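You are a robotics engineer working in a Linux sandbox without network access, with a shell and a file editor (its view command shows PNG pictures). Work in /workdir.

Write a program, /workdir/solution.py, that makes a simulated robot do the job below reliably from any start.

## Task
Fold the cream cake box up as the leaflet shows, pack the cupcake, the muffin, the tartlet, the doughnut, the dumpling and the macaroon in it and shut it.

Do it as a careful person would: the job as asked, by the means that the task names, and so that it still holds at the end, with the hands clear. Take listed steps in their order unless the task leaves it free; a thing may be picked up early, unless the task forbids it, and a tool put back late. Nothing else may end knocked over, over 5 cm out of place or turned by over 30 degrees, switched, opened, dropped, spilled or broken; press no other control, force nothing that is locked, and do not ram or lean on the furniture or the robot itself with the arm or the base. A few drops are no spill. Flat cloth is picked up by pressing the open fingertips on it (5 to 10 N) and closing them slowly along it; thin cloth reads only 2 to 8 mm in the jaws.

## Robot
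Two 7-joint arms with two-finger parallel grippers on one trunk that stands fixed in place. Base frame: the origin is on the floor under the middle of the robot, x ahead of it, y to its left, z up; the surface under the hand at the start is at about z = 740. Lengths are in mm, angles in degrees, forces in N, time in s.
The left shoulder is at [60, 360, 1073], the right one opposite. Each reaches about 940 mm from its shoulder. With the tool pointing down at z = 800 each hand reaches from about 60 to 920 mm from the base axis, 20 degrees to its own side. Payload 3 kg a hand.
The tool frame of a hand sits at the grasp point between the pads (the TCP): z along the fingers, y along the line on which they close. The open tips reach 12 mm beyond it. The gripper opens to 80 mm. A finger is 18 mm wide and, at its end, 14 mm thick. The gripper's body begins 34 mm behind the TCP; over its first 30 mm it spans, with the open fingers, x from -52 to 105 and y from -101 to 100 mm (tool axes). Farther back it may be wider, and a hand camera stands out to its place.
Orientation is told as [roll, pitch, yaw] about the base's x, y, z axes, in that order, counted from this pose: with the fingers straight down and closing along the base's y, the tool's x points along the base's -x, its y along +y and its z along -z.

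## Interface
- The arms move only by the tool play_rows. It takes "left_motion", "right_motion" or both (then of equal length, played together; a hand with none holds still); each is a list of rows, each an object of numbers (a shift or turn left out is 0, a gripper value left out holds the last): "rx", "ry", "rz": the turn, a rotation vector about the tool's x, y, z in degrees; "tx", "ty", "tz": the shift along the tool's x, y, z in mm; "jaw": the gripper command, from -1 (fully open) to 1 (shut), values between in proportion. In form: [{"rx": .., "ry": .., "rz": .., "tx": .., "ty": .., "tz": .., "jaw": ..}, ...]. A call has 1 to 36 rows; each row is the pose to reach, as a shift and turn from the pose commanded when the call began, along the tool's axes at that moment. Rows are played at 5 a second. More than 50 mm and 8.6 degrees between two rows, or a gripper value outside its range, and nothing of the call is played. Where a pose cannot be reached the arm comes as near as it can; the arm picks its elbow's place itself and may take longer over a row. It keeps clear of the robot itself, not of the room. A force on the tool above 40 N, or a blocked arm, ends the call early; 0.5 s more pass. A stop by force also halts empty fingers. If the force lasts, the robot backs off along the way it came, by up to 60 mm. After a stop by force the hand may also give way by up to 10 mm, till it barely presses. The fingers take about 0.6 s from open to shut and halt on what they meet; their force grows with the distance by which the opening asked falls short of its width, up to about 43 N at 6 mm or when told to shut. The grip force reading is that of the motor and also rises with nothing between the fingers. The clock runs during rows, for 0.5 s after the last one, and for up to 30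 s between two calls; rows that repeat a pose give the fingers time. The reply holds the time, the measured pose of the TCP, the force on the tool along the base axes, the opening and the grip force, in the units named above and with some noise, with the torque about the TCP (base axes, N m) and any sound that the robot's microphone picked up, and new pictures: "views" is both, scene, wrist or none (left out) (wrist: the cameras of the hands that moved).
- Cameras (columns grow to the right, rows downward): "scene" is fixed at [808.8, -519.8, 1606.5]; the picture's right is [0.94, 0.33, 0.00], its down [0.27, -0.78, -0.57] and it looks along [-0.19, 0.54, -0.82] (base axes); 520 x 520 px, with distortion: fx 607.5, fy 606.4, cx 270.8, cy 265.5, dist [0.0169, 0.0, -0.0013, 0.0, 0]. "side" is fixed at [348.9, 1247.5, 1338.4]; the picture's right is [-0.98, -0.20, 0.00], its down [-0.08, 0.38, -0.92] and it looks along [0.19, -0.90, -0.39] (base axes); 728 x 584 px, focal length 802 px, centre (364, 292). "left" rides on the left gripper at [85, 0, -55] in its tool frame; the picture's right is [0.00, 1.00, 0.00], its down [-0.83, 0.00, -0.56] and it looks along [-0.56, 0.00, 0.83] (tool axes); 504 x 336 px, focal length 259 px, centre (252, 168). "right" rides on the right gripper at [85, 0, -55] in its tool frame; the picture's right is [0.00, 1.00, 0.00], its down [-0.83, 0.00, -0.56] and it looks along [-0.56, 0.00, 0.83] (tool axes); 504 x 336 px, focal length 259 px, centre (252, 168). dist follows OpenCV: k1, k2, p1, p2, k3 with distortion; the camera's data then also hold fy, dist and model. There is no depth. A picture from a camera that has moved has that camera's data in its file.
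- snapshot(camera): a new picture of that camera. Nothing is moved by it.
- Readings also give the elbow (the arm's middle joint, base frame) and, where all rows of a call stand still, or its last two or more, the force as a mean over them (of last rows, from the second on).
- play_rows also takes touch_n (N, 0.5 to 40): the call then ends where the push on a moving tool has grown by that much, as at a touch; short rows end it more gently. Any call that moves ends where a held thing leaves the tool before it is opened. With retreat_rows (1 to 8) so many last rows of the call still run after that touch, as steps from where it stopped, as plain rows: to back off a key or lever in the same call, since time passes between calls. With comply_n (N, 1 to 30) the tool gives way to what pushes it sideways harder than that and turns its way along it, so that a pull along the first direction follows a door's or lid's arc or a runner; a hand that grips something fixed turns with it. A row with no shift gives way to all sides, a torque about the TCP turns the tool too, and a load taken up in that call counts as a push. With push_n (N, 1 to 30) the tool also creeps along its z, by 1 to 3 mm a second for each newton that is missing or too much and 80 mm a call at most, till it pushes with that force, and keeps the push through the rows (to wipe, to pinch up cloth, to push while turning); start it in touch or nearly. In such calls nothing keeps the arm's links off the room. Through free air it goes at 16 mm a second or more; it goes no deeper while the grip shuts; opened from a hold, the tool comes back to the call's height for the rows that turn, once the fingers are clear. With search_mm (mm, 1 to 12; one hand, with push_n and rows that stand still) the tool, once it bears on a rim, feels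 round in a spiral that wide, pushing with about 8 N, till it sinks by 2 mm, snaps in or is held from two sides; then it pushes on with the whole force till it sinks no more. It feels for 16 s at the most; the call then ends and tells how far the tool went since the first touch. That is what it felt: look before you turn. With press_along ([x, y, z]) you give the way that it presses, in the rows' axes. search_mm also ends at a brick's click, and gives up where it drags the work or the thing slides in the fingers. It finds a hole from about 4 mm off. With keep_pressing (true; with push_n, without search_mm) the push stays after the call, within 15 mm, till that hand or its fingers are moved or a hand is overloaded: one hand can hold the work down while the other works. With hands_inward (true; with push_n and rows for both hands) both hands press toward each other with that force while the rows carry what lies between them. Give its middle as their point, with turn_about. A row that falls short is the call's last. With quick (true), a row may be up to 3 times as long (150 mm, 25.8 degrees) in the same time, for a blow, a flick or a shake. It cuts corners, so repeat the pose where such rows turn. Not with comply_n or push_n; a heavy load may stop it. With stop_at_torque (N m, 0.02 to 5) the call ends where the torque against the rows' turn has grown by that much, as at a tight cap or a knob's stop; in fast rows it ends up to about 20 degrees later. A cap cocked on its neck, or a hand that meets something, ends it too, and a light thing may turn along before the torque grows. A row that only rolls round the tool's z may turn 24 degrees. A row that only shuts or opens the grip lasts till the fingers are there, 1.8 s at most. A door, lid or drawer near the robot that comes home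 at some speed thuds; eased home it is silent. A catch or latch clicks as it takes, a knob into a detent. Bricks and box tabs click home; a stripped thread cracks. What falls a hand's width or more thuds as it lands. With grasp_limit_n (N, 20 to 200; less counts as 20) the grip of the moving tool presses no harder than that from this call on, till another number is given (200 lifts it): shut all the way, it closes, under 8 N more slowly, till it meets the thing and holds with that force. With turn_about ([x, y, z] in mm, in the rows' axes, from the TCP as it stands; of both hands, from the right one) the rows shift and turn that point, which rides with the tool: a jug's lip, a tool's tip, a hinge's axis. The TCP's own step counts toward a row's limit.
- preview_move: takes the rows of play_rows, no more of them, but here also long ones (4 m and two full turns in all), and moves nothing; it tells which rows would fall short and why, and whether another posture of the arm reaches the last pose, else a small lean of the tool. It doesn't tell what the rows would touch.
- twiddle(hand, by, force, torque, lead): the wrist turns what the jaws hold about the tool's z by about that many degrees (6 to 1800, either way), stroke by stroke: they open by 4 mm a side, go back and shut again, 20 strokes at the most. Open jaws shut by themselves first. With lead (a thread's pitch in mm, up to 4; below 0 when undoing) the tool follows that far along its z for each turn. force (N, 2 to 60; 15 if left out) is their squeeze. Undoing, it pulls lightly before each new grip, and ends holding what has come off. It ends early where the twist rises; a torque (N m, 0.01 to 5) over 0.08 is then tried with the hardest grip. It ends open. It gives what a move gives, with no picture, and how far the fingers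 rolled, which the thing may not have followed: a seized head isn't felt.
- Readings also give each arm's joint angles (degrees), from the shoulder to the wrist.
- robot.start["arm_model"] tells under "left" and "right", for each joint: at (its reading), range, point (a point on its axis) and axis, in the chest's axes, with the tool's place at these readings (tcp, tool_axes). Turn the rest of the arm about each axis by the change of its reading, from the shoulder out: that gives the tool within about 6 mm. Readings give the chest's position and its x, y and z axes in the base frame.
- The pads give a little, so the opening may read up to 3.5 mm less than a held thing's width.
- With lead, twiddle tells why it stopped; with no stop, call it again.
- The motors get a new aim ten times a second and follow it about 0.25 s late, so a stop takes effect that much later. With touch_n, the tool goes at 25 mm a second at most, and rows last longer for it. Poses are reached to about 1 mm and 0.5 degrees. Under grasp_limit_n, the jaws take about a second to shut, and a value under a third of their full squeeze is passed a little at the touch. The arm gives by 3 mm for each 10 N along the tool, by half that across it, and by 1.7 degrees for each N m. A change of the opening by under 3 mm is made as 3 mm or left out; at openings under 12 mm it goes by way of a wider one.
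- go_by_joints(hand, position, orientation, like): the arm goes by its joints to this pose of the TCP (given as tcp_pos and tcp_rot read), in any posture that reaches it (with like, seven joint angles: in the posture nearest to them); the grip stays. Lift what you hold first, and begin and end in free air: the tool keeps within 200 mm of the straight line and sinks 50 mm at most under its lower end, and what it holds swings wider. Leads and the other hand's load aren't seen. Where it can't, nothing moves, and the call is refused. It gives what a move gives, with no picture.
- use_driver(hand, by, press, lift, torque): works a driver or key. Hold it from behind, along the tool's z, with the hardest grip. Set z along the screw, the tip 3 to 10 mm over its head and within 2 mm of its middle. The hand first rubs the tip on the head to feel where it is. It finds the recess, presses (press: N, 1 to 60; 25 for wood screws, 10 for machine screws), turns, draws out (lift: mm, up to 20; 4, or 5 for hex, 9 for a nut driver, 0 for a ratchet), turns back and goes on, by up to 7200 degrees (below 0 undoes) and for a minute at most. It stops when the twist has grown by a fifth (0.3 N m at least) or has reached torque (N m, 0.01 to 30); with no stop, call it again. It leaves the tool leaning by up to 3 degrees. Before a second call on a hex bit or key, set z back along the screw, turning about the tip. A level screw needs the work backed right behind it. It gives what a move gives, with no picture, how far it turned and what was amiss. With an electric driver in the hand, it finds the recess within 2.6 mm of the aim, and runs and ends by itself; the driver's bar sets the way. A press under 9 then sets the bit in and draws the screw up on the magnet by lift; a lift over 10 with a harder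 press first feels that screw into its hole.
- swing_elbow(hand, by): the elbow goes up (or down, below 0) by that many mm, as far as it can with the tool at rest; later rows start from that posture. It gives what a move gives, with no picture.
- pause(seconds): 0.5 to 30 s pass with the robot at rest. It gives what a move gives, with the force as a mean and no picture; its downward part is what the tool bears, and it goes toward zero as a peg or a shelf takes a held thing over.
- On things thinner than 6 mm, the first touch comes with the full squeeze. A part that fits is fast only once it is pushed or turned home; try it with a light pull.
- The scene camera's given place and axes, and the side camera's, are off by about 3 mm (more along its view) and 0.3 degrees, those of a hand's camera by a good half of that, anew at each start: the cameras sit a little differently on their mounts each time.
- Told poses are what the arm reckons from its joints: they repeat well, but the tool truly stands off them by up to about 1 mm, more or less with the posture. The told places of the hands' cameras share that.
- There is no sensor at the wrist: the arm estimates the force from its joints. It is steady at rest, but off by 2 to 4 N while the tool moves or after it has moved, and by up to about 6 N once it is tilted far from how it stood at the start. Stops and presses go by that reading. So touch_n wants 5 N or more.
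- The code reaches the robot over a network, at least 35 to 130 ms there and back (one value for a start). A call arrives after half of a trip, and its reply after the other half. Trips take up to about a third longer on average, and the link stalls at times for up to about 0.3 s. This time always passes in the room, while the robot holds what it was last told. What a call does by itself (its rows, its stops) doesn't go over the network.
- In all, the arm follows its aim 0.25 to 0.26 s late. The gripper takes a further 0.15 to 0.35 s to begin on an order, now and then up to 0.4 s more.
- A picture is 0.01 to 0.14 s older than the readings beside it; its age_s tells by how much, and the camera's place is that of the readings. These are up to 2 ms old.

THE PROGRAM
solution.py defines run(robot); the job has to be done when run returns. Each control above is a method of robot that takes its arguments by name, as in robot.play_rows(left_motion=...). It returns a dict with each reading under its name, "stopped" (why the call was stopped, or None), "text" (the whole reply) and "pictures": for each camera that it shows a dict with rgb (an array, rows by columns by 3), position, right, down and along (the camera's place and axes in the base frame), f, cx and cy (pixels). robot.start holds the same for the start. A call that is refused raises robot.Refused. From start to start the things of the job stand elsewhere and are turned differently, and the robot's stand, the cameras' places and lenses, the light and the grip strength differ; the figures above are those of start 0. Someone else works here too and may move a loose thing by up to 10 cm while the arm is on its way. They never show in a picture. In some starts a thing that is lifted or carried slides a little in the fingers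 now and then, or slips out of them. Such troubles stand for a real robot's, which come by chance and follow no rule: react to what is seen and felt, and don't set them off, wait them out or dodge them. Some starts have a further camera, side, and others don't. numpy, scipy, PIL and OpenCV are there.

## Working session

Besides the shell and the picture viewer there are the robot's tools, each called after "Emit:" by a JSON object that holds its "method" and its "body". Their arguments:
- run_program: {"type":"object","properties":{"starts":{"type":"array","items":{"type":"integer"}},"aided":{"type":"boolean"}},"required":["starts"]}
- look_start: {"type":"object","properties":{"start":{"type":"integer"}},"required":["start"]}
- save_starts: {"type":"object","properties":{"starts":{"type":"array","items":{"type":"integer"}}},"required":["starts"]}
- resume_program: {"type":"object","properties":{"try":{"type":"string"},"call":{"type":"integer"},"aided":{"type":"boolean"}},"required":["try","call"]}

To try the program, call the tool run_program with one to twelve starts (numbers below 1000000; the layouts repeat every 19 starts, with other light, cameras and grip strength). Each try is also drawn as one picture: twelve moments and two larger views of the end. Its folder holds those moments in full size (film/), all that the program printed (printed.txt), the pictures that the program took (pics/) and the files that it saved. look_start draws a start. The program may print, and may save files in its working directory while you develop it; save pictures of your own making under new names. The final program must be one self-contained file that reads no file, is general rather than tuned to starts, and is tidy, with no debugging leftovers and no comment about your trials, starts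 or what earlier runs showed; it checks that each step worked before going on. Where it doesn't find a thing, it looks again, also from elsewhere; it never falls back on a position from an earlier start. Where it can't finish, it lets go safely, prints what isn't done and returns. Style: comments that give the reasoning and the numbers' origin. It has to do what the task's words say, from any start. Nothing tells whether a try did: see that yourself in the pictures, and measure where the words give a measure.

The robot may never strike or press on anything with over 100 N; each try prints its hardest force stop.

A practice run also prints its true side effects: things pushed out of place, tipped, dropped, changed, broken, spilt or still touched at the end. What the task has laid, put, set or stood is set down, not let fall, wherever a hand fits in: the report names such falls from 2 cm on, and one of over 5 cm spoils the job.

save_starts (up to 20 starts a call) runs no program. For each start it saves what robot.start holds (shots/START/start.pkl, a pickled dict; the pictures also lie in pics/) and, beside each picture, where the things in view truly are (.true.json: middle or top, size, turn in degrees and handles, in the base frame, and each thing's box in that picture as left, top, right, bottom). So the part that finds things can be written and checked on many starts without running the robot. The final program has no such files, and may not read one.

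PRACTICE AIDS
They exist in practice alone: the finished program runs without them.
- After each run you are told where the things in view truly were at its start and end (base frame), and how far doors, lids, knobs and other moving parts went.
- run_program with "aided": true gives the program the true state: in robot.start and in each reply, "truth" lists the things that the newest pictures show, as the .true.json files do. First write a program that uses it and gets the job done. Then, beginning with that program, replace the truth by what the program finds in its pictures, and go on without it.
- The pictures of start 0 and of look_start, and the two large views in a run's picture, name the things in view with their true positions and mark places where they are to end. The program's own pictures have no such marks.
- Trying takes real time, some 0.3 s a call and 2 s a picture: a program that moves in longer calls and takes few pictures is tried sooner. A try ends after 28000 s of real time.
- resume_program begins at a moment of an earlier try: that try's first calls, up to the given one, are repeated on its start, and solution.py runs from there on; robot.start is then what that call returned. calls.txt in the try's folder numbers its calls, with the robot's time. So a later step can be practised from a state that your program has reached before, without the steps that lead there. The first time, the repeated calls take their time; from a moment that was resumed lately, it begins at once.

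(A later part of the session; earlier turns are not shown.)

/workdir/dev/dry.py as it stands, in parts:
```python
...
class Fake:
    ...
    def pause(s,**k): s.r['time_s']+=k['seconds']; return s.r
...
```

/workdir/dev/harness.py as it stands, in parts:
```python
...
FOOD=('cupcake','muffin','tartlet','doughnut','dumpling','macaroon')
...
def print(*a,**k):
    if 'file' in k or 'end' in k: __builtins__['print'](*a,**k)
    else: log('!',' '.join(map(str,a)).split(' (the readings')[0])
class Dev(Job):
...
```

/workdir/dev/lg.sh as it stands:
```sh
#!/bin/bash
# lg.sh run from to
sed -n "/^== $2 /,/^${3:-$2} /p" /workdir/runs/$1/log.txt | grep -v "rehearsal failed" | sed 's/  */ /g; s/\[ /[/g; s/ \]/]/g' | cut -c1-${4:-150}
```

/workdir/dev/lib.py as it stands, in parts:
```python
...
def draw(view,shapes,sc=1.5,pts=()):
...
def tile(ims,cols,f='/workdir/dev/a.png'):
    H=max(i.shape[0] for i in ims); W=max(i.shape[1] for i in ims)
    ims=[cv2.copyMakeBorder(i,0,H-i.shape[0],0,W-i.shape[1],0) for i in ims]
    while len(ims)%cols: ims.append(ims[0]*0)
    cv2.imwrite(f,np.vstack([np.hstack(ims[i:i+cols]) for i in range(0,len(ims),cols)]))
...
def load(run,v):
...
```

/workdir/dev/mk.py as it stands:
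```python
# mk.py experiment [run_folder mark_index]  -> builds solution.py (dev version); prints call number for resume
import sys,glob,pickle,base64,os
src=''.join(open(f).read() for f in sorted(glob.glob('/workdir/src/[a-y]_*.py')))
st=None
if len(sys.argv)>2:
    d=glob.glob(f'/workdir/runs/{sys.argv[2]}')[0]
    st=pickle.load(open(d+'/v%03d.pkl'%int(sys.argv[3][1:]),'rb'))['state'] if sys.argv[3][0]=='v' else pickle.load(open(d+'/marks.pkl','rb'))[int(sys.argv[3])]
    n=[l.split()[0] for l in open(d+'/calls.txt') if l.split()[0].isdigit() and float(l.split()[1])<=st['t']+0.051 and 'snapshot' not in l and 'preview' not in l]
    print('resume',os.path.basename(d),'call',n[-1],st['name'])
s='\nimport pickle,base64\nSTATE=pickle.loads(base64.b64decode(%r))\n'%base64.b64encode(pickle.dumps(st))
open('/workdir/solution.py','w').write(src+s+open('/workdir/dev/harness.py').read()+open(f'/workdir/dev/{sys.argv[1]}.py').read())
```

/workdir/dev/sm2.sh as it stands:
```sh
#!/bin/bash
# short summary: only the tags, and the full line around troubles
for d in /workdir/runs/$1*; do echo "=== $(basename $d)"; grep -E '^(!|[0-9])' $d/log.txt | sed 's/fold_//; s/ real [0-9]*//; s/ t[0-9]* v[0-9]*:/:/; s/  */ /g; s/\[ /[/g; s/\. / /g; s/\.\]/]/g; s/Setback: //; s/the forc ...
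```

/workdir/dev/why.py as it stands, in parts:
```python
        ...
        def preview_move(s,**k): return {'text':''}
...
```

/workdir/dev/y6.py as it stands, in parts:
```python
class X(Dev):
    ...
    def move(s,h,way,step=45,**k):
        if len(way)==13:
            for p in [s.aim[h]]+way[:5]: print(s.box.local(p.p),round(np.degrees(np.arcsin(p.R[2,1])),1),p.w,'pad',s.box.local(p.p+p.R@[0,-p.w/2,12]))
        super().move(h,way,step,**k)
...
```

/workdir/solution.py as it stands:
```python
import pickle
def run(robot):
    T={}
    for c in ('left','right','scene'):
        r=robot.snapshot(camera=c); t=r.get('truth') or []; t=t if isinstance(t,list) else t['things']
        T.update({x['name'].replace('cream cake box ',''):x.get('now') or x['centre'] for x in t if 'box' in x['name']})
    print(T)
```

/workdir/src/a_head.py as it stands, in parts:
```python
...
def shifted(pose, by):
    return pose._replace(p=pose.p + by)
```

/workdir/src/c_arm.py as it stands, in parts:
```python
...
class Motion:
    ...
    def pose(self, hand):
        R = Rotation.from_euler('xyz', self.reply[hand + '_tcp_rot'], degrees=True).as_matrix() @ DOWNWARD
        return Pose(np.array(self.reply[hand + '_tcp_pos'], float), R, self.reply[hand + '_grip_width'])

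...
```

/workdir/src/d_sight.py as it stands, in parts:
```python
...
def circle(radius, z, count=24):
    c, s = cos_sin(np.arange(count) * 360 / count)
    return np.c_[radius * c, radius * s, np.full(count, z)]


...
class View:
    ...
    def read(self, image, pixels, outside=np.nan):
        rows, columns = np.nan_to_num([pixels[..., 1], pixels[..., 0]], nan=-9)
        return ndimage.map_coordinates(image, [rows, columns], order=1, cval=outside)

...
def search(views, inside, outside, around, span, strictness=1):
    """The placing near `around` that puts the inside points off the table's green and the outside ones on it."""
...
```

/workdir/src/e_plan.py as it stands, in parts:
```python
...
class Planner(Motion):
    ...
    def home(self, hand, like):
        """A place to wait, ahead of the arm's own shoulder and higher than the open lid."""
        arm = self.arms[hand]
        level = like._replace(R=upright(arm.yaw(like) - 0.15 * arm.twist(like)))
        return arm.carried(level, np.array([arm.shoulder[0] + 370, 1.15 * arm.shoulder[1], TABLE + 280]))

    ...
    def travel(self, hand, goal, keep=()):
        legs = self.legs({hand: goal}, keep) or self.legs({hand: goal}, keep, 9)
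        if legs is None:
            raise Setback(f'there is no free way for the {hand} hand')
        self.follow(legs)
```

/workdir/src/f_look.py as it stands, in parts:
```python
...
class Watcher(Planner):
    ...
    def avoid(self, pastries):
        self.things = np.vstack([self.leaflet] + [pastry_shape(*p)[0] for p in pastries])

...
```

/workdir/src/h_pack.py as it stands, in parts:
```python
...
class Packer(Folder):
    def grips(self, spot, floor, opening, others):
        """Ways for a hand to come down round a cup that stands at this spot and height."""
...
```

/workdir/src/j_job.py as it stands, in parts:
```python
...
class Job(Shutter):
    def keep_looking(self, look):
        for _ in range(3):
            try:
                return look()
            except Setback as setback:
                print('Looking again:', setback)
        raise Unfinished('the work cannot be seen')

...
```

```bash
cd /workdir && cat dev/harness.py dev/y1.py dev/lib.py; cat dev/extra.py 2>/dev/null; nproc; ls runs | tail -20
```

```text
# ---- dev harness
import pickle, time
np.set_printoptions(suppress=True, linewidth=200, precision=1)
KEEP=('mounts','table','leaflet','loose','boxed','things','guesses','clicks')
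FOOD=('cupcake','muffin','tartlet','doughnut','dumpling','macaroon')
SHORT=lambda k:''.join(w[0] for w in k.split()).upper() if ' ' in k else k
def log(*a):
    with open('log.txt','a') as f: print(*a,file=f)
def print(*a,**k):
    if 'file' in k or 'end' in k: __builtins__['print'](*a,**k)
    else: log('!',' '.join(map(str,a)).split(' (the readings')[0])
class Dev(Job):
    def __init__(s,robot):
        if 'arm_model' not in robot.start: robot.start['arm_model']=STATE['arm_model']
        super().__init__(robot); s.marks=[]; s.t0=time.time(); s.T={}; s.nl=0; s.shown=[]
        if STATE:
            s.aim={h:Pose(*p) for h,p in STATE['aim'].items()}; s.box=Box(*STATE['box']); s.__dict__.update(STATE['keep'])
            h=STATE['holder']; s.holder=h and Option(h[0],[Pose(*h[1])],0,h[2])
    def state(s,name=''):
        h=s.holder
        return pickle.loads(pickle.dumps(dict(name=name,t=s.reply['time_s'],aim={k:tuple(v) for k,v in s.aim.items()},box=s.box and (*s.box.origin[:2],s.box.yaw,s.box.angles),keep={k:getattr(s,k) for k in KEEP},holder=h and (h.hand,tuple(h.poses[0]),h.how),arm_model=s.robot.start['arm_model'],reply={k:v for k,v in s.reply.items() if k not in('pictures','truth')})))
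    def mark(s,name):
        s.marks.append(s.state(name)); pickle.dump(s.marks,open('marks.pkl','wb'))
    def views(s,*names):
        out=[]; s.T={}
        for n in names:
            r=s.robot.snapshot(camera=n); t=r.get('truth') or []; t=t if isinstance(t,list) else t['things']
            s.T.update({x['name'].replace('cream cake box ',''):x for x in t}); out.append(View(n,r['pictures'][n],s.mounts[n]))
        s.nl+=1; pickle.dump(dict(pics={v.name:v.picture for v in out},T=s.T,state=s.state()),open(f'v{s.nl:03}.pkl','wb'))
        return out
    def errors(s):
        T=s.T; o=''
        if 'cream cake box' in T:
            b=T['cream cake box']; e=np.r_[-s.box.local(np.r_[b['centre'][:2],740])[:2],s.box.yaw-b['yaw']]
            if abs(e).max()>2.8 or b['tilt']: o+=f" POSE ERR {e} tilt {b['tilt']}"
        bad={SHORT(k):(round(s.box.angles[k]),t['now']) for k,t in T.items() if 'now' in t and abs(t['now']-s.box.angles[k])>(4 if 'ear' not in k and k not in FRONT[1:] else 9)}
        P=s.loose+s.boxed; pe=[(f,round(min([np.linalg.norm(p-T[f]['centre'][:2]) for p in P]+[999]))) for f in FOOD if f in T]
        pe=[x for x in pe if x[1]>15]
        return o+(f' ANG ERR {bad}' if bad else '')+(f' FOOD ERR {pe}' if pe else '')
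    def confirm(s,*h):
        b=s.box; v=super().confirm(*h); log(' confirm v%d'%s.nl,b.local(s.box.origin)[:2],round(s.box.yaw-b.yaw,1),s.errors()); return v
    def survey(s):
        super().survey(); print('survey',s.box.origin[:2],round(s.box.yaw,1),len(s.loose),s.errors()); s.mark('survey')
    def attempt(s,stroke,*a):
        b=s.box; tag=stroke.__name__+' '+' '.join(SHORT(x) for x in a if isinstance(x,str)); log('==',len(s.marks),tag)
        super().attempt(stroke,*a)
        ch=' '.join(f'{SHORT(k)}={v:.0f}' for k,v in s.box.angles.items() if abs(v-b.angles[k])>2.5); mv=np.r_[b.local(s.box.origin)[:2],s.box.yaw-b.yaw]
        line=f"{len(s.marks)} {tag} t{s.reply['time_s']:.0f} v{s.nl}: {ch}"+(f' moved {mv.round()}' if abs(mv).max()>3 else '')+(f' food {len(s.loose)}+{len(s.boxed)}' if len(s.loose)!=6 else '')+s.errors()
        log(line,'real',round(time.time()-s.t0)); s.mark(tag)
    def play(s,rows,step=45,**k):
        try: super().play(rows,step,**k)
        finally:
            for h in rows:
                p=s.pose(h); F=s.force(h)
                if s.box and (np.linalg.norm(F)>4.5 or p.p[2]<790): log(' ',h[0],s.reply['time_s'],s.box.local(p.p),'e',(p.p-rows[h][-1].p)@s.box.axes,'F',F@s.box.axes,'w',p.w,s.reply[h+'_grip_force'],'| oF',s.force(OTHER[h])@s.box.axes)
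    def take(s,reply,moved=()):
        ex=[l for l in reply['text'].split('\n') if l and not l.startswith(('time_s','left_','right_','chest','stops so','left joints','right joints'))]
        if ex: log('  TXT',str(ex)[:400])
        super().take(reply,moved)
    def rehearse(s,legs):
        rb=s.robot; txt=[]
        class W:
            Refused=rb.Refused
            def preview_move(_,**k):
                try: r=rb.preview_move(**k)
                except rb.Refused as e: txt.append(str(e)); raise
                txt.append(str(len(next(iter(k.values()))))+' rows '+r['text'].replace('\n',' ').replace('the arm would meet','').replace('would fall short','')); return r
        s.robot=W()
        try: ok=super().rehearse(legs)
        finally: s.robot=rb
        d=lambda h,p:(h[0],s.box.local(p.p).round().astype(int).tolist(),round(s.arms[h].yaw(p)-s.box.yaw),round(np.degrees(np.arcsin(p.R[2,0]))))
        if not ok: log('  (rehearsal failed)',[d(h,w[-1]) for h,w in legs[-2:]],txt[0][:260])
        return ok
    def set_up(s,*a):
        t=time.process_time(); c=super().set_up(*a)
        d=lambda o:(o.hand,round(s.arms[o.hand].yaw(o.poses[0])-s.box.yaw),round(np.degrees(np.arcsin(o.poses[0].R[2,0]))))
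        log('  PAIR',d(c),s.box.local(c.poses[0].p).round(),'hold',d(s.holder),s.holder.how,round(time.process_time()-t,1),'s cpu')
        return c
    def grip_lightly(s,h,p):
        super().grip_lightly(h,p); T=s.T; f=min([f for f in FOOD if f in T],key=lambda f:np.linalg.norm(p.p[:2]-T[f]['centre'][:2]),default=None)
        log('  GRIP',f,h,f and ((p.p-T[f]['centre'])@p.R)[:2],round(np.degrees(np.arcsin(p.R[2,0]))),s.aim[h].w,s.pose(h).w,s.reply[h+'_grip_force'])
    def reckon_anew(s,h):
        a=s.aim[h]; super().reckon_anew(h)
        if a is not s.aim[h]: log('  RECKON',h,s.aim[h].p-a.p,round(57*abs(s.aim[h].R-a.R).max(),1))
    def see(s,*cams,tag=''):
        T={}
        for n in cams:
            t=s.robot.snapshot(camera=n).get('truth') or []; T.update({SHORT(x['name'].replace('cream cake box ','')):round(x['now']) for x in t if 'now' in x})
        old=s.__dict__.setdefault('seen',{}); h=cams[0]; p=s.pose(h)
        print(tag,s.box.local(p.p).round()[1 if abs(s.box.local(p.p)[0])<25 else 0:],'F',(s.force(h)@s.box.axes).round(),'w',p.w,' '.join(f'{k}={v}' for k,v in T.items() if old.get(k,0)!=v)); old.update(T)
def run(robot):
    d=Dev(robot)
    try:
        if not STATE: d.keep_looking(d.survey)
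        d.fold_up(); d.pack(); d.shut()
    except Unfinished as e: print('UNFINISHED',e)
import glob,pickle,json,time,sys
exec(''.join(open(f).read() for f in sorted(glob.glob('/workdir/src/[a-y]_*.py'))))
np.set_printoptions(suppress=True,linewidth=200,precision=1)
def draw(view,shapes,sc=1.5,pts=()):
    im=cv2.resize(np.ascontiguousarray(np.asarray(view.picture['rgb'])[...,::-1]),None,fx=sc,fy=sc,interpolation=cv2.INTER_CUBIC)
    for sh in shapes:
        px=view.project(np.vstack(sh)); mix,P,out=view.silhouette(sh,px); e=view.edges(P,out,3)
        for q,x in zip(P,e): cv2.circle(im,tuple(int(round(v)) for v in (q+.5)*sc-.5),1,(255,0,0) if abs(x)<1.2 else (0,0,255),-1)
    for p in pts:
        for q in view.project(p):
            if np.isfinite(q).all(): cv2.circle(im,tuple(int(round(v)) for v in (q+.5)*sc-.5),1,(255,0,255),-1)
    return im
def tile(ims,cols,f='/workdir/dev/a.png'):
    H=max(i.shape[0] for i in ims); W=max(i.shape[1] for i in ims)
    ims=[cv2.copyMakeBorder(i,0,H-i.shape[0],0,W-i.shape[1],0) for i in ims]
    while len(ims)%cols: ims.append(ims[0]*0)
    cv2.imwrite(f,np.vstack([np.hstack(ims[i:i+cols]) for i in range(0,len(ims),cols)]))
def shot(n,cams=('scene','left','right')):
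    s=pickle.load(open(f'/workdir/shots/{n}/start.pkl','rb')); T={t['name']:t for c in('scene','side','left','right') for t in json.load(open(f'/workdir/shots/{n}/pics/000_{c}.true.json'))['things']}
    return [View(c,s['pictures'][c],np.zeros(6)) for c in cams],T,s
FOOD=('cupcake','muffin','tartlet','doughnut','dumpling','macaroon')
def load(run,v):
    d=pickle.load(open(f'/workdir/runs/{run}/v{v:03}.pkl','rb')); st=d['state']
    class R:
        Refused=KeyError
        start=dict(st['reply'],arm_model=st['arm_model'])
        def preview_move(s,**k): return {'text':''}
    s=Job(R()); s.aim={h:Pose(*p) for h,p in st['aim'].items()}; s.box=Box(*st['box']); s.__dict__.update(st['keep'])
    return s,[View(n,p,s.mounts[n]) for n,p in d['pics'].items()],d['T']
2
105_start0
105_start3
105_start5
105_start6
105_start7
105_start8
106_start6
107_start7
108_start0
109_start7
110_start0
111_start0
112_start10
112_start11
112_start12
112_start13
112_start14
112_start15
112_start16
112_start9
```

```bash
cd /workdir && dev/sm2.sh 112_start11; dev/sm2.sh 112_start12; dev/lg.sh 112_start15 29 29; dev/lg.sh 112_start16 26 26
```

```text
=== 112_start11
! survey [643.4 217.1] -1.3 6 |1 RS=14|2 RS=29|3 LS=18|4 LS=32|5 RS=86|6 LS=85|7 LS=81 LFE=74|! no room at the right front ear|8 |! no room at the right front ear|9 |! no room at the right front ear|10 |! no room at the right front ear|11 |! no room at the right front ear|12 |! no room at the right front ear|13 |! no room at the right front ear|14 |! no room at the right front ear|15 |! no room at the right front ear|16 |! no room at the right front ear|17 |! no room at the right front ear|18 |! no room at the right front ear|19 |! UNFINISHED the right front ear does not stay folded
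=== 112_start12
! survey [446.9 202 ] 9.7 6 |1 slide : moved [14 14 -5]|2 RS=16|3 RS=29|4 LS=11|5 LS=35|6 RS=86|7 LS=90|8 LS=85 LFE=75|9 RS=82 RFE=74|! a pose was out of reach|10 |! no room at the left back ear|11 moved [3 36 -0]|12 LBE=78|13 RBE=76|14 front : FW=5 WT=-4 IW=-3|15 front : FW=23 WT=-0|! stop 3 (left hand): 97 N|16 front : FW=48 WT=60 IW=22 moved [2 4 0] ANG ERR {LFE: (75, 87.0), RFE: (74, 83.8)}|! the inner wall sticks|17 front : WT=55 IW=28 ANG ERR {LFE: (75, 87.0), RFE: (74, 83.8)}|! the inner wall sticks|18 front : WT=52 IW=32 ANG ERR {LFE: (75, 87.0), RFE: (74, 83.8)}|! the inner wall sticks|19 front : WT=49 IW=35 ANG ERR {IW: (35, 23.0), LFE: (75, 87.0), RFE: (74, 83.8)}|! the inner wall sticks|20 front : ANG ERR {IW: (33, 23.0), LFE: (75, 87.0), RFE: (74, 83.8)}|! the inner wall sticks|21 front : ANG ERR {IW: (33, 23.0), LFE: (75, 87.0), RFE: (74, 83.8)}|22 front : LOCKED|23 slide : moved [-4 -94 -0]|24 BW=7|! no room at the left lid wing|25 moved [30 -4 0]|! no room at the left lid wing|26 moved [-41 40 -6]|! no room at the left lid wing|27 moved [30 -13 1]|! no room at the left lid wing|28 moved [3 -38 5]|! no room at the left lid wing|29 moved [20 72 0]|! no room at the left lid wing|30 moved [-19 -50 -5]|! no room at the left lid wing|31 moved [-47 -19 -6]|! no room at the left lid wing|32 moved [15 57 6]|! no room at the left lid wing|33 moved [30 -33 1]|! no room at the left lid wing|34 moved [-13 75 -1]|35 BW=4 LLW=37|! UNFINISHED the left lid wing does not stay folded
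== 29 pack_one 
 r 1341.4 [-58. -435.8 21.6] e [-0.7 0.3 0.6] F [-0.7 -1. 2.9] w 58.0 0.1 | oF [0.7 -0.6 -0.5]
 r 1345.6 [-58. -435.9 21.6] e [-0.7 0.2 0.6] F [-0.6 -0.9 2.8] w 45.0 0.1 | oF [0.8 -0.6 -0.5]
 GRIP dumpling right [3.4 0.3] 0 43.7 43.2 0.0
 confirm v76 [0. 0.] 0.0 FOOD ERR [('dumpling', 87)]
 r 1360.1 [53.4 -21.7 23.1] e [0.4 0.3 -0.7] F [0.2 -1.1 0.5] w 43.2 0.2 | oF [0.5 -1.2 -0.8]
29 pack_one t1380 v78: food 2+4 real 1712
== 26 pack_one 
 l 1133.0 [-75.1 -124.9 21.4] e [-1.1 -0.7 0.4] F [-1. 0.1 0.3] w 57.8 0.0 | oF [-0.2 -0.3 -0.5]
 l 1136.9 [-75.2 -124.8 21.4] e [-1.3 -0.7 0.4] F [-1.2 0.3 0.2] w 44.2 0.1 | oF [-0.5 -0.2 -0.6]
 GRIP dumpling left [3.1 0.] 0 43.7 37.6 8.0
 confirm v58 [0. 0.] 0.0 FOOD ERR [('dumpling', 138)]
 l 1148.9 [-0.8 30.4 23.2] e [-0.8 -0.6 -0.6] F [0.4 -0.2 0.3] w 43.9 0.1 | oF [-0.2 0.1 -0.7]
26 pack_one t1173 v60: real 1533
```

```bash
cd /workdir && grep -h GRIP runs/105_*/log.txt runs/112_*/log.txt runs/10[0-4]*/log.txt | sed 's/  */ /g' | sort | awk '{$1="";print}' | paste -sd'|' | cut -c1-6000; python3 - <<'E'
exec(open('/workdir/dev/lib.py').read())
ims=[]
for r,vs,h in (('112_start15',(74,75,76),'right'),('112_start16',(56,57,58),'left')):
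    for v in vs:
        s,V,T=load(r,v)
        for x in V:
            if x.name==h: ims.append(draw(x,[],1,[s.pose(h).p+circle(10,0)]))
        print(r,v,[x.name for x in V],T.get('dumpling'))
tile(ims,3)
E
```

```text
 cupcake left [0.5 0.1] 0 42.4 42.4 0.8| cupcake left [2.9 0.7] 0 42.4 41.3 1.4| cupcake right [ 1.3 -0.3] 0 42.4 41.0 1.6| cupcake right [ 2.5 -0.5] 0 42.4 41.0 1.2| cupcake right [ 3.8 -0.4] 0 42.4 42.6 1.2| cupcake right [2.5 0.7] 0 43.7 41.9 1.2| cupcake right [2.9 0.7] 0 42.4 42.5 1.1| cupcake right [3.2 2.2] 0 42.4 42.2 0.8| cupcake right [4. 1.2] 0 42.4 40.9 0.9| doughnut left [-0.2 0.2] 0 42.4 42.4 0.6| doughnut right [ 0.7 -1.4] 0 42.4 40.7 1.7| doughnut right [ 1. -0.2] 0 42.4 40.6 1.5| doughnut right [ 1.5 -0.3] 0 42.4 41.0 1.3| doughnut right [ 2.9 -0.2] 0 42.4 40.8 1.2| doughnut right [1.4 0.9] 0 42.4 40.7 0.8| doughnut right [2.4 1. ] 0 43.7 42.2 1.1| doughnut right [2.6 1.1] 0 42.4 41.2 1.1| doughnut right [2.8 1.2] 0 42.4 42.0 1.3| dumpling left [2.7 0.4] 0 42.4 42.2 1.2| dumpling left [3.1 0. ] 0 43.7 37.6 8.0| dumpling right [ 2. -1.2] 0 42.4 41.3 2.3| dumpling right [ 2.2 -2.7] 0 42.4 42.2 1.0| dumpling right [ 2.7 -0.4] 0 42.4 42.0 0.3| dumpling right [ 3. -0.8] 0 42.4 42.8 1.3| dumpling right [ 4.3 -0.2] 0 42.4 42.6 0.3| dumpling right [ 4.8 -1.3] 0 42.4 42.2 0.4| dumpling right [2.4 1.1] 0 43.7 42.1 1.5| dumpling right [3.4 0.3] 0 43.7 43.2 0.0| dumpling right [4.3 1.3] 0 42.4 42.4 0.8| dumpling right [4.8 0.6] 0 42.4 42.0 1.1| dumpling right [4.9 1.3] 0 43.7 41.9 1.5| macaroon left [2.5 0. ] 0 43.7 42.6 3.1| macaroon right [ 2.2 -2. ] 0 43.7 42.7 5.0| macaroon right [ 4.2 -0.3] 0 43.7 42.7 5.5| macaroon right [3. 1.7] 0 42.4 42.8 2.8| macaroon right [3.1 0.5] 0 43.7 42.8 4.5| macaroon right [3.8 2.1] 0 43.7 41.2 14.5| macaroon right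 [4. 0.1] 0 43.7 42.6 5.2| macaroon right [4.4 0.9] 0 43.7 43.0 3.7| macaroon right [4.5 1.5] 0 43.7 42.6 4.7| muffin left [2.8 0. ] 0 42.4 42.2 0.7| muffin right [ 0.3 -0.8] 0 42.4 42.2 0.9| muffin right [ 2.4 -0.7] 0 42.4 42.8 0.6| muffin right [1.9 1.4] 0 42.4 40.9 2.1| muffin right [1.9 1.8] 0 42.4 41.1 1.4| muffin right [2.3 1.4] 0 42.4 42.6 0.6| muffin right [2.4 1. ] 0 43.7 42.0 1.4| muffin right [2.8 0.5] 0 42.4 42.2 0.5| muffin right [3.8 1. ] 0 43.7 41.9 1.7| tartlet right [ 0.1 -0. ] 0 42.4 42.2 0.9| tartlet right [ 1.2 -1.6] 0 42.4 42.8 0.7| tartlet right [ 2.7 -1.4] 0 42.4 42.6 0.5| tartlet right [0.9 0.8] 0 42.4 42.1 0.6| tartlet right [1.5 0.7] 0 42.4 41.8 1.4| tartlet right [2.1 0.1] 0 42.4 41.3 1.1| tartlet right [2.3 0.8] 0 42.4 42.2 0.3| tartlet right [2.6 1.5] 0 43.7 43.7 0.4| tartlet right [3.2 0.4] 0 42.4 42.2 0.1
112_start15 74 ['scene', 'right'] {'name': 'dumpling', 'centre': [441.0, -253.0, 755.0], 'size': [46.0, 46.0, 31.0], 'yaw': -90.0, 'tilt': 0, 'foot_top_z': [740.0, 771.0]}
112_start15 75 ['right'] {'name': 'dumpling', 'centre': [441.0, -252.0, 792.0], 'size': [46.0, 46.0, 31.0], 'yaw': -91.0, 'tilt': 2, 'foot_top_z': [775.0, 808.0]}
112_start15 76 ['scene', 'right', 'left'] {'name': 'dumpling', 'centre': [443.0, -252.0, 755.0], 'size': [46.0, 46.0, 31.0], 'yaw': -98.0, 'tilt': 0, 'foot_top_z': [740.0, 771.0]}
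112_start16 56 ['scene', 'left'] {'name': 'dumpling', 'centre': [477.0, 43.0, 755.0], 'size': [46.0, 46.0, 31.0], 'yaw': -125.0, 'tilt': 0, 'foot_top_z': [740.0, 771.0]}
112_start16 57 ['left'] {'name': 'dumpling', 'centre': [476.0, 44.0, 755.0], 'size': [46.0, 46.0, 31.0], 'yaw': -124.0, 'tilt': 0, 'foot_top_z': [740.0, 771.0]}
112_start16 58 ['scene', 'left', 'right'] {'name': 'dumpling', 'centre': [476.0, 44.0, 755.0], 'size': [46.0, 46.0, 31.0], 'yaw': -124.0, 'tilt': 0, 'foot_top_z': [740.0, 771.0]}
```

View /workdir/dev/a.png

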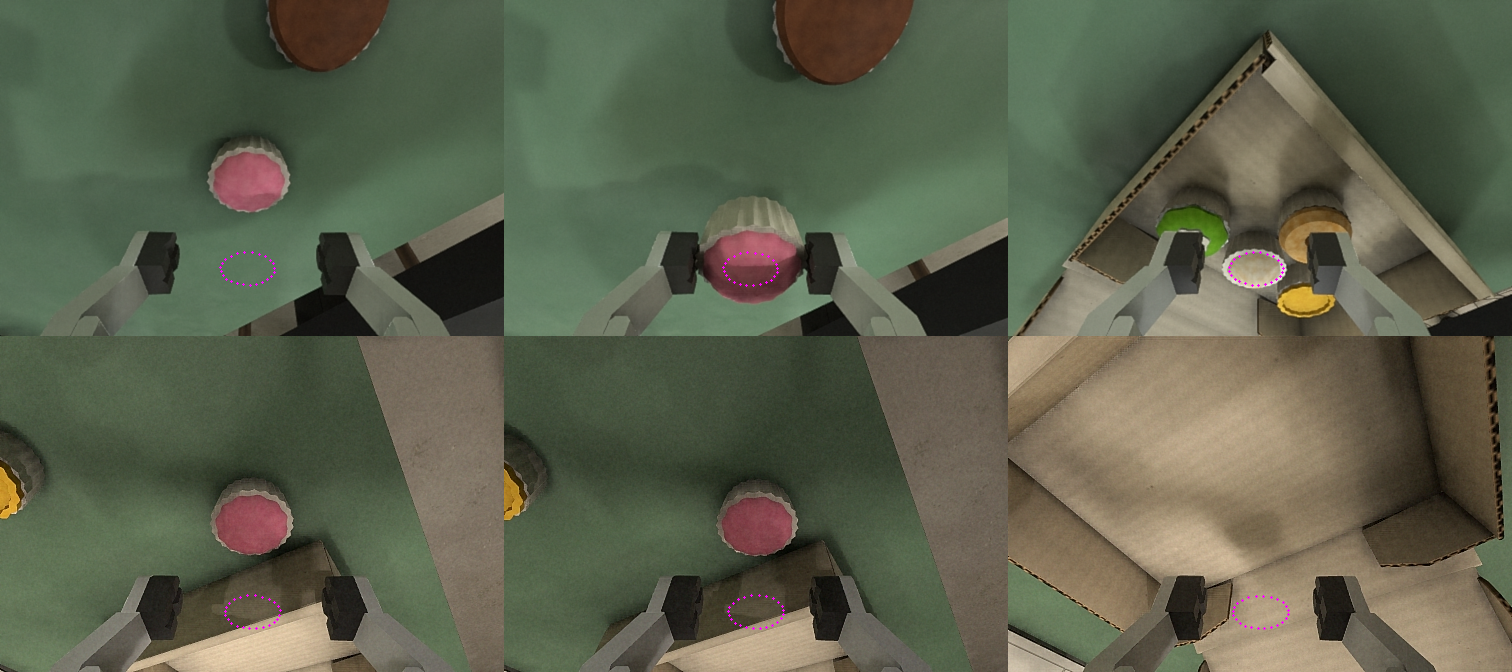

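```bash
cd /workdir; ls runs | tr '\n' ' ' | cut -c1-1500; grep -n -A12 "1133.0" runs/112_start16/calls.txt | cut -c1-260 | head -20
```

```text
002_start5 003_start4 004_start4 005_start4 006_start4 007_start4 008_start4 009_start4 010_start4 011_start4 012_start4 013_start4 014_start4 015_start4 016_start4 017_start4 018_start4 019_start4 020_start4 021_start4 022_start4 023_start4 024_start4 025_start4 026_start4 027_start4 028_start4 029_start4 030_start0 031_start0 032_start0 033_start0 034_start0 035_start0 036_start0 037_start0 038_start0 039_start0 040_start0 041_start0 042_start0 043_start0 044_start0 045_start0 046_start0 047_start0 048_start0 049_start0 050_start0 051_start0 052_start0 053_start0 054_start0 055_start0 056_start0 057_start0 058_start0 059_start1 059_start2 059_start4 060_start0 061_start0 062_start0 063_start0 064_start0 065_start0 066_start0 067_start0 068_start0 069_start0 070_start0 071_start0 072_start0 073_start0 074_start0 075_start0 076_start0 077_start0 078_start0 079_start0 080_start0 081_start0 082_start0 083_start0 084_start10 085_start0 085_start15 085_start4 086_start0 086_start15 086_start4 087_start15 088_start0 088_start15 088_start4 089_start4 090_start0 090_start15 090_start4 091_start4 092_start4 093_start0 094_start4 095_start4 096_start4 097_start4 098_start4 099_start4 100_start4 101_start4 102_start4 103_start0 103_start1 103_start2 103_start3 104_start0 105_start0 105_start3 105_start5 105_start6 105_start7 105_start8 106_start6 107_start7 108_start0 109_start7 110_start0 111_start0 112_start10 112_start11 112_start12 112_start13 112_start14 112_start15 112_start16 11
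636:636 1133.0 s play_rows
637-637 1136.9 s play_rows
638-638 1138.0 s pause
639-639 1139.0 s pause
640-640 1140.1 s pause
641-641 1142.9 s play_rows
642-642 1143.0 s snapshot
643-643 1146.3 s play_rows
644-644 1146.4 s snapshot
645-645 1146.5 s snapshot
646-646 1146.6 s snapshot
647-647 1148.9 s play_rows
648-648 1151.5 s play_rows
```

```bash
cd /workdir && python3 - <<'E'
import glob,re
out=[]
for f in sorted(glob.glob('runs/1*/log.txt')):
    L=open(f).read().split('\n')
    for i,l in enumerate(L):
        if 'GRIP' in l:
            ws=[]
            for k in range(i-1,max(i-6,0),-1):
                m=re.search(r' w ([\d.]+) ([\d.]+)',L[k])
                if m:
                    if float(m[1])>51: break
                    ws.insert(0,m[1]+'/'+m[2])
                elif 'TXT' in L[k]: ws.insert(0,'T')
            p=l.split(); out.append(f"{p[1][:4]} {f[5:8]}.{f.split('start')[1].split('/')[0]} {' '.join(ws)} > {p[-2]}/{p[-1]}")
print(' | '.join(sorted(out)))
E
```

```text
cupc 105.0 43.8/0.3 T 41.0/2.2 > 41.0/1.6 | cupc 105.3 41.9/1.5 > 41.9/1.2 | cupc 105.8 43.9/0.1 40.9/1.1 > 40.9/0.9 | cupc 112.10 43.9/0.7 42.5/1.3 > 42.5/1.1 | cupc 112.13 43.4/0.4 T 41.3/1.3 > 41.3/1.4 | cupc 112.14 43.5/0.6 T 35.2/9.5 > 42.6/1.2 | cupc 112.15 43.8/0.8 41.0/1.4 > 41.0/1.2 | cupc 112.16 43.9/0.2 T 42.2/0.6 > 42.2/0.8 | cupc 112.9 44.1/0.0 T 42.4/0.5 > 42.4/0.8 | doug 105.0 42.2/1.1 40.6/1.5 > 40.6/1.5 | doug 105.3 43.6/0.0 40.7/1.1 > 40.7/0.8 | doug 105.8 42.2/1.8 > 42.2/1.1 | doug 112.10 43.6/0.6 T 42.0/1.5 > 42.0/1.3 | doug 112.13 41.9/1.5 40.7/1.8 > 40.7/1.7 | doug 112.14 43.7/0.4 40.8/1.3 > 40.8/1.2 | doug 112.15 44.0/0.3 41.0/1.6 > 41.0/1.3 | doug 112.16 41.9/1.5 T 41.6/1.3 > 41.2/1.1 | doug 112.9 43.9/0.5 T 36.1/8.8 > 42.4/0.6 | dump 103.1 43.8/0.7 T 42.0/1.1 > 42.0/1.1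 | dump 103.2 41.0/2.5 42.8/0.9 > 42.8/1.3 | dump 105.0 43.8/0.6 T 41.3/1.7 > 41.3/2.3 | dump 105.3 42.1/1.6 > 42.1/1.5 | dump 105.8 41.9/1.2 > 41.9/1.5 | dump 112.10 42.1/1.2 T 42.4/0.7 > 42.4/0.8 | dump 112.13 44.0/0.3 T 42.2/1.1 > 42.2/1.0 | dump 112.14 43.5/0.7 42.6/0.0 > 42.6/0.3 | dump 112.15 44.0/0.1 T 42.2/0.4 > 42.0/0.3 | dump 112.15 45.0/0.1 > 43.2/0.0 | dump 112.16 43.9/0.1 T 42.2/1.0 > 42.2/1.2 | dump 112.16 44.2/0.1 > 37.6/8.0 | dump 112.9 42.0/1.2 T 42.4/1.1 > 42.2/0.4 | maca 105.0 42.6/4.6 > 42.6/5.2 | maca 105.3 44.1/0.4 42.8/2.6 > 42.8/2.8 | maca 105.8 42.6/5.2 > 42.6/4.7 | maca 112.10 43.0/3.5 > 43.0/3.7 | maca 112.13 42.7/5.0 > 42.7/5.0 | maca 112.14 42.7/5.8 > 42.7/5.5 | maca 112.15 42.8/4.7 > 42.8/4.5 | maca 112.16 T 41.2/14.5 > 41.2/14.5 | maca 112.9 42.6/3.3 > 42.6/3.1 | muff 105.0 44.2/0.3 T 42.2/0.9 > 42.2/0.9 | muff 105.3 42.1/1.6 T 40.9/1.7 > 40.9/2.1 | muff 105.8 42.2/1.4 > 41.9/1.7 | muff 112.10 T 42.6/1.1 T 41.1/1.8 > 41.1/1.4 | muff 112.13 44.2/0.1 T 42.2/1.0 > 42.2/0.7 | muff 112.14 44.0/0.6 T 42.2/0.6 > 42.2/0.5 | muff 112.15 42.0/1.2 > 42.0/1.4 | muff 112.16 43.6/0.3 T 37.0/7.9 > 42.6/0.6 | muff 112.9 44.8/0.0 42.6/0.8 > 42.8/0.6 | tart 105.0 41.9/1.3 T 42.2/0.7 > 42.2/0.9 | tart 105.3 43.9/1.1 T 42.1/0.6 > 42.1/0.6 | tart 105.8 43.9/0.0 T 42.2/0.8 > 42.2/0.1 | tart 112.10 44.2/0.4 > 43.7/0.4 | tart 112.13 43.8/1.2 T 35.4/11.3 > 42.8/0.7 | tart 112.14 44.6/0.1 T 41.4/1.3 > 41.3/1.1 | tart 112.15 42.0/0.4 T 41.8/1.0 > 41.8/1.4 | tart 112.16 44.2/0.0 42.2/0.9 > 42.2/0.3 | tart 112.9 43.9/0.2 42.6/0.4 > 42.6/0.5
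```

```bash
cd /workdir && cat > dev/x24.py <<'E'
def run(robot):
    d=Dev(robot); d.keep_looking(d.survey)
    def sample(h,n):
        o=[]
        for _ in range(n):
            r=robot.preview_move(**{h+'_motion':[{'tz':0.0}]})
            if h+'_grip_width' not in r: r=robot.pause(seconds=0.5)
            o.append((round(r['time_s'],1),r[h+'_grip_width'],r[h+'_grip_force']))
        return o
    R=[]
    h='right'; p=d.aim[h]
    for k in range(6):
        for w in (58,50.1,46.9,43.7,48.8,45.6,42.4):
            d.move(h,[p._replace(w=w)]*(4 if k<3 else 1)); R.append(('air',k,w,[(d.reply['time_s'],d.pose(h).w,d.reply[h+'_grip_force'])]+sample(h,3)))
    T=d.T; P={f:np.array(T[f]['centre'][:2]) for f in FOOD if f in T}
    for f in ('dumpling','tartlet','macaroon','cupcake'):
        if f not in P: continue
        o=d.grips(P[f],0,58,[q for g,q in P.items() if g!=f])
        if not o: continue
        o=min(o,key=lambda x:x.cost); h=o.hand; d.avoid([])
        try:
            d.travel(OTHER[h],d.home(OTHER[h],d.aim[OTHER[h]])); d.travel(h,o.poses[0]); d.move(h,[o.poses[1]],10); p=o.poses[1]
            for k in range(8):
                last=(43.7,42.4)[k//4]
                for w in (last+6.4,last+3.2,last):
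                    d.move(h,[p._replace(w=w)]); R.append((f,k,w,[(d.reply['time_s'],d.pose(h).w,d.reply[h+'_grip_force'])]+(sample(h,14) if w==last else [])))
            d.move(h,[p]*3+[o.poses[0]],10)
        except Setback as e: print(e)
        pickle.dump(R,open('R.pkl','wb'))
E
python3 dev/mk.py x24
```

```text
(no output)
```

Emit:
{"method": "run_program", "body": {"starts": [16], "aided": true}}

```text
start 16: the program ran to its end; ended at 888 s after 1324 calls; force stops 0; side effects: none; picture: runs/113_start16/film.png
truly, at the start (base frame, mm): cream cake box middle [598.0, 219.0, 741.0], turned -15.0 degrees; cupcake middle [643.0, -127.0, 754.0], turned -86.0 degrees; cream cake box inside top [599.0, 221.0, 743.0], turned -15.0 degrees; muffin middle [463.0, -98.0, 755.0], turned 34.0 degrees; tartlet middle [564.0, -64.0, 752.0], turned 127.0 degrees; doughnut middle [584.0, -289.0, 754.0], turned -158.0 degrees; dumpling middle [439.0, -3.0, 755.0], turned -129.0 degrees; macaroon middle [531.0, -195.0, 755.0], turned 70.0 degrees; cream cake box back wall middle [624.0, 314.0, 741.0], turned to -0.0 degrees (shut 90.0, open 0.0); cream cake box left back ear middle [508.0, 345.0, 741.0], turned to 0.0 degrees (shut 90.0, open 0.0); cream cake box lid middle [649.0, 403.0, 741.0], turned to 0.0 degrees (shut 90.0, open 0.0); cream cake box left side middle [482.0, 251.0, 741.0], turned to 0.0 degrees (shut 90.0, open 0.0); cream cake box inner wall middle [559.0, 77.0, 741.0], turned to 0.0 degrees (shut 90.0, open 0.0); cream cake box right back ear middle [740.0, 281.0, 741.0], turned to 0.0 degrees (shut 90.0, open 0.0); cream cake box left lid wing middle [543.0, 436.0, 741.0], turned to 0.0 degrees (shut 90.0, open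 0.0); cream cake box right side middle [714.0, 187.0, 741.0], turned to 0.0 degrees (shut 90.0, open 0.0)
truly, at the end (base frame, mm): cream cake box middle [598.0, 219.0, 741.0], turned -15.0 degrees; cupcake middle [643.0, -127.0, 754.0], turned -85.0 degrees; cream cake box inside top [599.0, 221.0, 743.0], turned -15.0 degrees; muffin middle [463.0, -98.0, 755.0], turned 34.0 degrees; tartlet middle [564.0, -64.0, 752.0], turned 127.0 degrees; doughnut middle [584.0, -289.0, 754.0], turned -158.0 degrees; dumpling middle [439.0, -3.0, 755.0], turned -129.0 degrees; macaroon middle [531.0, -195.0, 755.0], turned 70.0 degrees; cream cake box inner wall middle [559.0, 77.0, 741.0], turned to 0.0 degrees (shut 90.0, open 0.0); cream cake box right front ear middle [688.0, 90.0, 741.0], turned to -0.0 degrees (shut 90.0, open 0.0); cream cake box wall top middle [565.0, 100.0, 741.0], turned to -0.0 degrees (shut 90.0, open 0.0); cream cake box front wall middle [572.0, 124.0, 741.0], turned to -0.0 degrees (shut 90.0, open 0.0); cream cake box left back ear middle [508.0, 345.0, 741.0], turned to 0.0 degrees (shut 90.0, open 0.0); cream cake box left lid wing middle [543.0, 436.0, 741.0], turned to 0.0 degrees (shut 90.0, open 0.0); cream cake box left side middle [482.0, 251.0, 741.0], turned to 0.0 degrees (shut 90.0, open 0.0); cream cake box right side middle [714.0, 187.0, 741.0], turned to 0.0 degrees (shut 90.0, open 0.0)
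truly, parts that move: cream cake box back wall turns from 90 (shut) to 0 (open) degrees: -0 at the start, -0 to -0 on the way, -0 at the end; cream cake box left back ear turns from 90 (shut) to 0 (open) degrees: 0 at the start, 0 to 0 on the way, 0 at the end; cream cake box lid turns from 90 (shut) to 0 (open) degrees: 0 at the start, 0 to 0 on the way, 0 at the end; cream cake box left side turns from 90 (shut) to 0 (open) degrees: 0 at the start, 0 to 0 on the way, 0 at the end; cream cake box inner wall turns from 90 (shut) to 0 (open) degrees: 0 at the start, 0 to 0 on the way, 0 at the end; cream cake box right back ear turns from 90 (shut) to 0 (open) degrees: 0 at the start, 0 to 0 on the way, 0 at the end; cream cake box left lid wing turns from 90 (shut) to 0 (open) degrees: 0 at the start, 0 to 0 on the way, 0 at the end; cream cake box right side turns from 90 (shut) to 0 (open) degrees: 0 at the start, 0 to 0 on the way, 0 at the end
```

```bash
cd /workdir && python3 - <<'E'
import pickle
R=pickle.load(open('runs/113_start16/R.pkl','rb'))
last=None; line=''
for f,k,w,S in R:
    if (f,k)!=last: print(line); line=f'{f[:4]} {k}:'; last=(f,k)
    o=[];p=None
    for t,x,F in S:
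        if p is None or abs(x-p)>0.55: o.append((f'@{t-S[0][0]:.1f} ' if p else '')+f'{x}'+(f'/{F}' if F>0.6 else '')); p=x
    line+=f' [{w:.1f}] '+' '.join(o)
print(line); print(R[-1][3][:4])
E
```

```text
air 0: [58.0] 58.1 [50.1] 50.2 [46.9] 46.9 [43.7] 43.9 [48.8] 48.8 [45.6] 45.9 [42.4] 41.9
air 1: [58.0] 58.1 [50.1] 50.2 [46.9] 46.9 [43.7] 43.9 [48.8] 48.8 [45.6] 45.9 [42.4] 41.9
air 2: [58.0] 58.1 [50.1] 50.2 [46.9] 46.9 [43.7] 43.9 [48.8] 48.8 [45.6] 45.9 [42.4] 41.9
air 3: [58.0] 58.1 [50.1] 50.2 [46.9] 46.9 [43.7] 43.9 [48.8] 48.8 [45.6] 45.9 [42.4] 41.9
air 4: [58.0] 58.1 [50.1] 50.2 [46.9] 46.9 [43.7] 43.9 [48.8] 48.8 [45.6] 45.9 [42.4] 41.9
air 5: [58.0] 58.1 [50.1] 50.2 [46.9] 46.9 [43.7] 43.9 [48.8] 48.8 [45.6] 45.9 [42.4] 41.9
dump 0: [50.1] 50.2 [46.9] 46.9 [43.7] 37.6/7.5 @1.2 43.9
dump 1: [50.1] 49.8 [46.9] 46.9 [43.7] 43.2/1.3 @1.1 43.9
dump 2: [50.1] 49.8 [46.9] 46.9 [43.7] 37.6/7.5 @1.2 43.9
dump 3: [50.1] 49.8 [46.9] 46.9 [43.7] 37.3/6.9 @1.1 43.9/0.9
dump 4: [48.8] 48.8 [45.6] 45.9 [42.4] 42.2/1.8
dump 5: [48.8] 49.2 [45.6] 46.2 [42.4] 42.6/0.9
dump 6: [48.8] 48.5 [45.6] 45.5 [42.4] 41.9/1.7
dump 7: [48.8] 48.8 [45.6] 45.9 [42.4] 42.2/1.6
tart 0: [50.1] 50.2 [46.9] 47.2 [43.7] 38.3/8.4 @1.1 44.6 @2.2 38.3/8.4 @3.3 43.9/0.8
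tart 1: [50.1] 49.8 [46.9] 46.9 [43.7] 38.3/8.2 @1.1 44.2/5.0 @2.2 43.6
tart 2: [50.1] 49.8 [46.9] 46.9 [43.7] 38.6/9.4 @1.1 44.2 @2.2 38.0/8.4 @3.4 43.9/0.7
tart 3: [50.1] 49.8 [46.9] 46.9 [43.7] 38.3/8.2 @1.1 44.2
tart 4: [48.8] 49.2 [45.6] 46.2 [42.4] 42.6/1.3
tart 5: [48.8] 48.5 [45.6] 45.5 [42.4] 37.3/9.2 @1.1 42.6/1.1 @3.4 41.2/15.8 @4.5 43.2/0.9 @7.8 41.9
tart 6: [48.8] 48.5 [45.6] 45.5 [42.4] 42.2
tart 7: [48.8] 48.5 [45.6] 45.5 [42.4] 41.9 @1.2 42.6/1.2
maca 0: [50.1] 50.5 [46.9] 46.5 [43.7] 43.9/1.0
maca 1: [50.1] 50.2 [46.9] 46.9 [43.7] 40.9/13.5 @1.2 44.2 @3.4 43.2/3.3 @4.6 43.9 @5.7 40.9/14.6 @6.8 44.2 @8.1 41.9/15.4 @9.2 44.2 @10.4 40.9/13.6 @11.5 43.6/4.7 @13.8 41.2/14.4 @14.9 44.2 @16.0 40.9/13.9
maca 2: [50.1] 49.8 [46.9] 46.9 [43.7] 42.9/3.2
maca 3: [50.1] 50.2 [46.9] 46.9 [43.7] 43.2/3.3
maca 4: [48.8] 48.8 [45.6] 45.9 [42.4] 43.2/2.6
maca 5: [48.8] 49.2 [45.6] 45.2 [42.4] 42.9/3.1
maca 6: [48.8] 48.8 [45.6] 45.9 [42.4] 43.2/2.3
maca 7: [48.8] 49.2 [45.6] 45.2 [42.4] 43.2/1.5
cupc 0: [50.1] 50.2 [46.9] 47.2 [43.7] 43.9/0.9
cupc 1: [50.1] 49.5 [46.9] 46.5 [43.7] 43.9
cupc 2: [50.1] 49.8 [46.9] 46.9 [43.7] 37.3/6.7 @1.1 44.2 @2.3 43.6
cupc 3: [50.1] 49.8 [46.9] 46.9 [43.7] 37.3/6.1 @1.1 43.6/4.5
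cupc 4: [48.8] 48.5 [45.6] 45.5 [42.4] 41.9/1.2
cupc 5: [48.8] 48.8 [45.6] 45.9 [42.4] 42.6/1.1
cupc 6: [48.8] 48.5 [45.6] 45.5 [42.4] 42.2
cupc 7: [48.8] 49.2 [45.6] 45.2 [42.4] 41.9/1.0
[(870.0, 41.9, 1.0), (871.1, 41.9, 0.9), (872.3, 41.9, 1.3), (873.4, 41.9, 1.3)]
```

```bash
cd /workdir && python3 - <<'E'
import pickle
R=pickle.load(open('runs/113_start16/R.pkl','rb'))
o=[]
for a,b in zip(R,R[1:]):
    if b[0]!='air' and b[2]<44: o.append(f'{b[0][:4]}{b[2]}:{b[3][0][0]-a[3][-1][0]:.1f}')
print(*o)
E
python3 - <<'E'
s=open('/workdir/dev/x24.py').read()
s=s.replace("r=robot.preview_move(**{h+'_motion':[{'tz':0.0}]})","r=robot.snapshot(camera=h)")
i=s.index("    h='right'; p=d.aim[h]"); j=s.index("    T=d.T")
s=s[:i]+s[j:]
s=s.replace("('dumpling','tartlet','macaroon','cupcake')","('dumpling','tartlet','macaroon','muffin')")
s=s.replace("last=(43.7,42.4)[k//4]","last=(42.4,42.4,42.4,41.7,41.7,41.7,43.7,42.4)[k]")
s=s.replace("d.move(h,[p._replace(w=w)]);","d.move(h,[shifted(p,UP*0.6*(w==last))._replace(w=w)]);").replace("sample(h,14)","sample(h,12)")
open('/workdir/dev/x25.py','w').write(s)
E
python3 dev/mk.py x25
```

```text
dump43.7:1.2 dump43.7:1.3 dump43.7:1.2 dump43.7:1.3 dump42.4:1.3 dump42.4:1.2 dump42.4:1.6 dump42.4:1.2 tart43.7:1.2 tart43.7:1.2 tart43.7:1.3 tart43.7:1.3 tart42.4:1.2 tart42.4:1.4 tart42.4:1.3 tart42.4:1.3 maca43.7:1.3 maca43.7:1.4 maca43.7:1.3 maca43.7:1.2 maca42.4:1.3 maca42.4:1.4 maca42.4:1.2 maca42.4:1.2 cupc43.7:1.4 cupc43.7:1.3 cupc43.7:1.3 cupc43.7:1.3 cupc42.4:1.4 cupc42.4:1.3 cupc42.4:1.5 cupc42.4:1.2
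```

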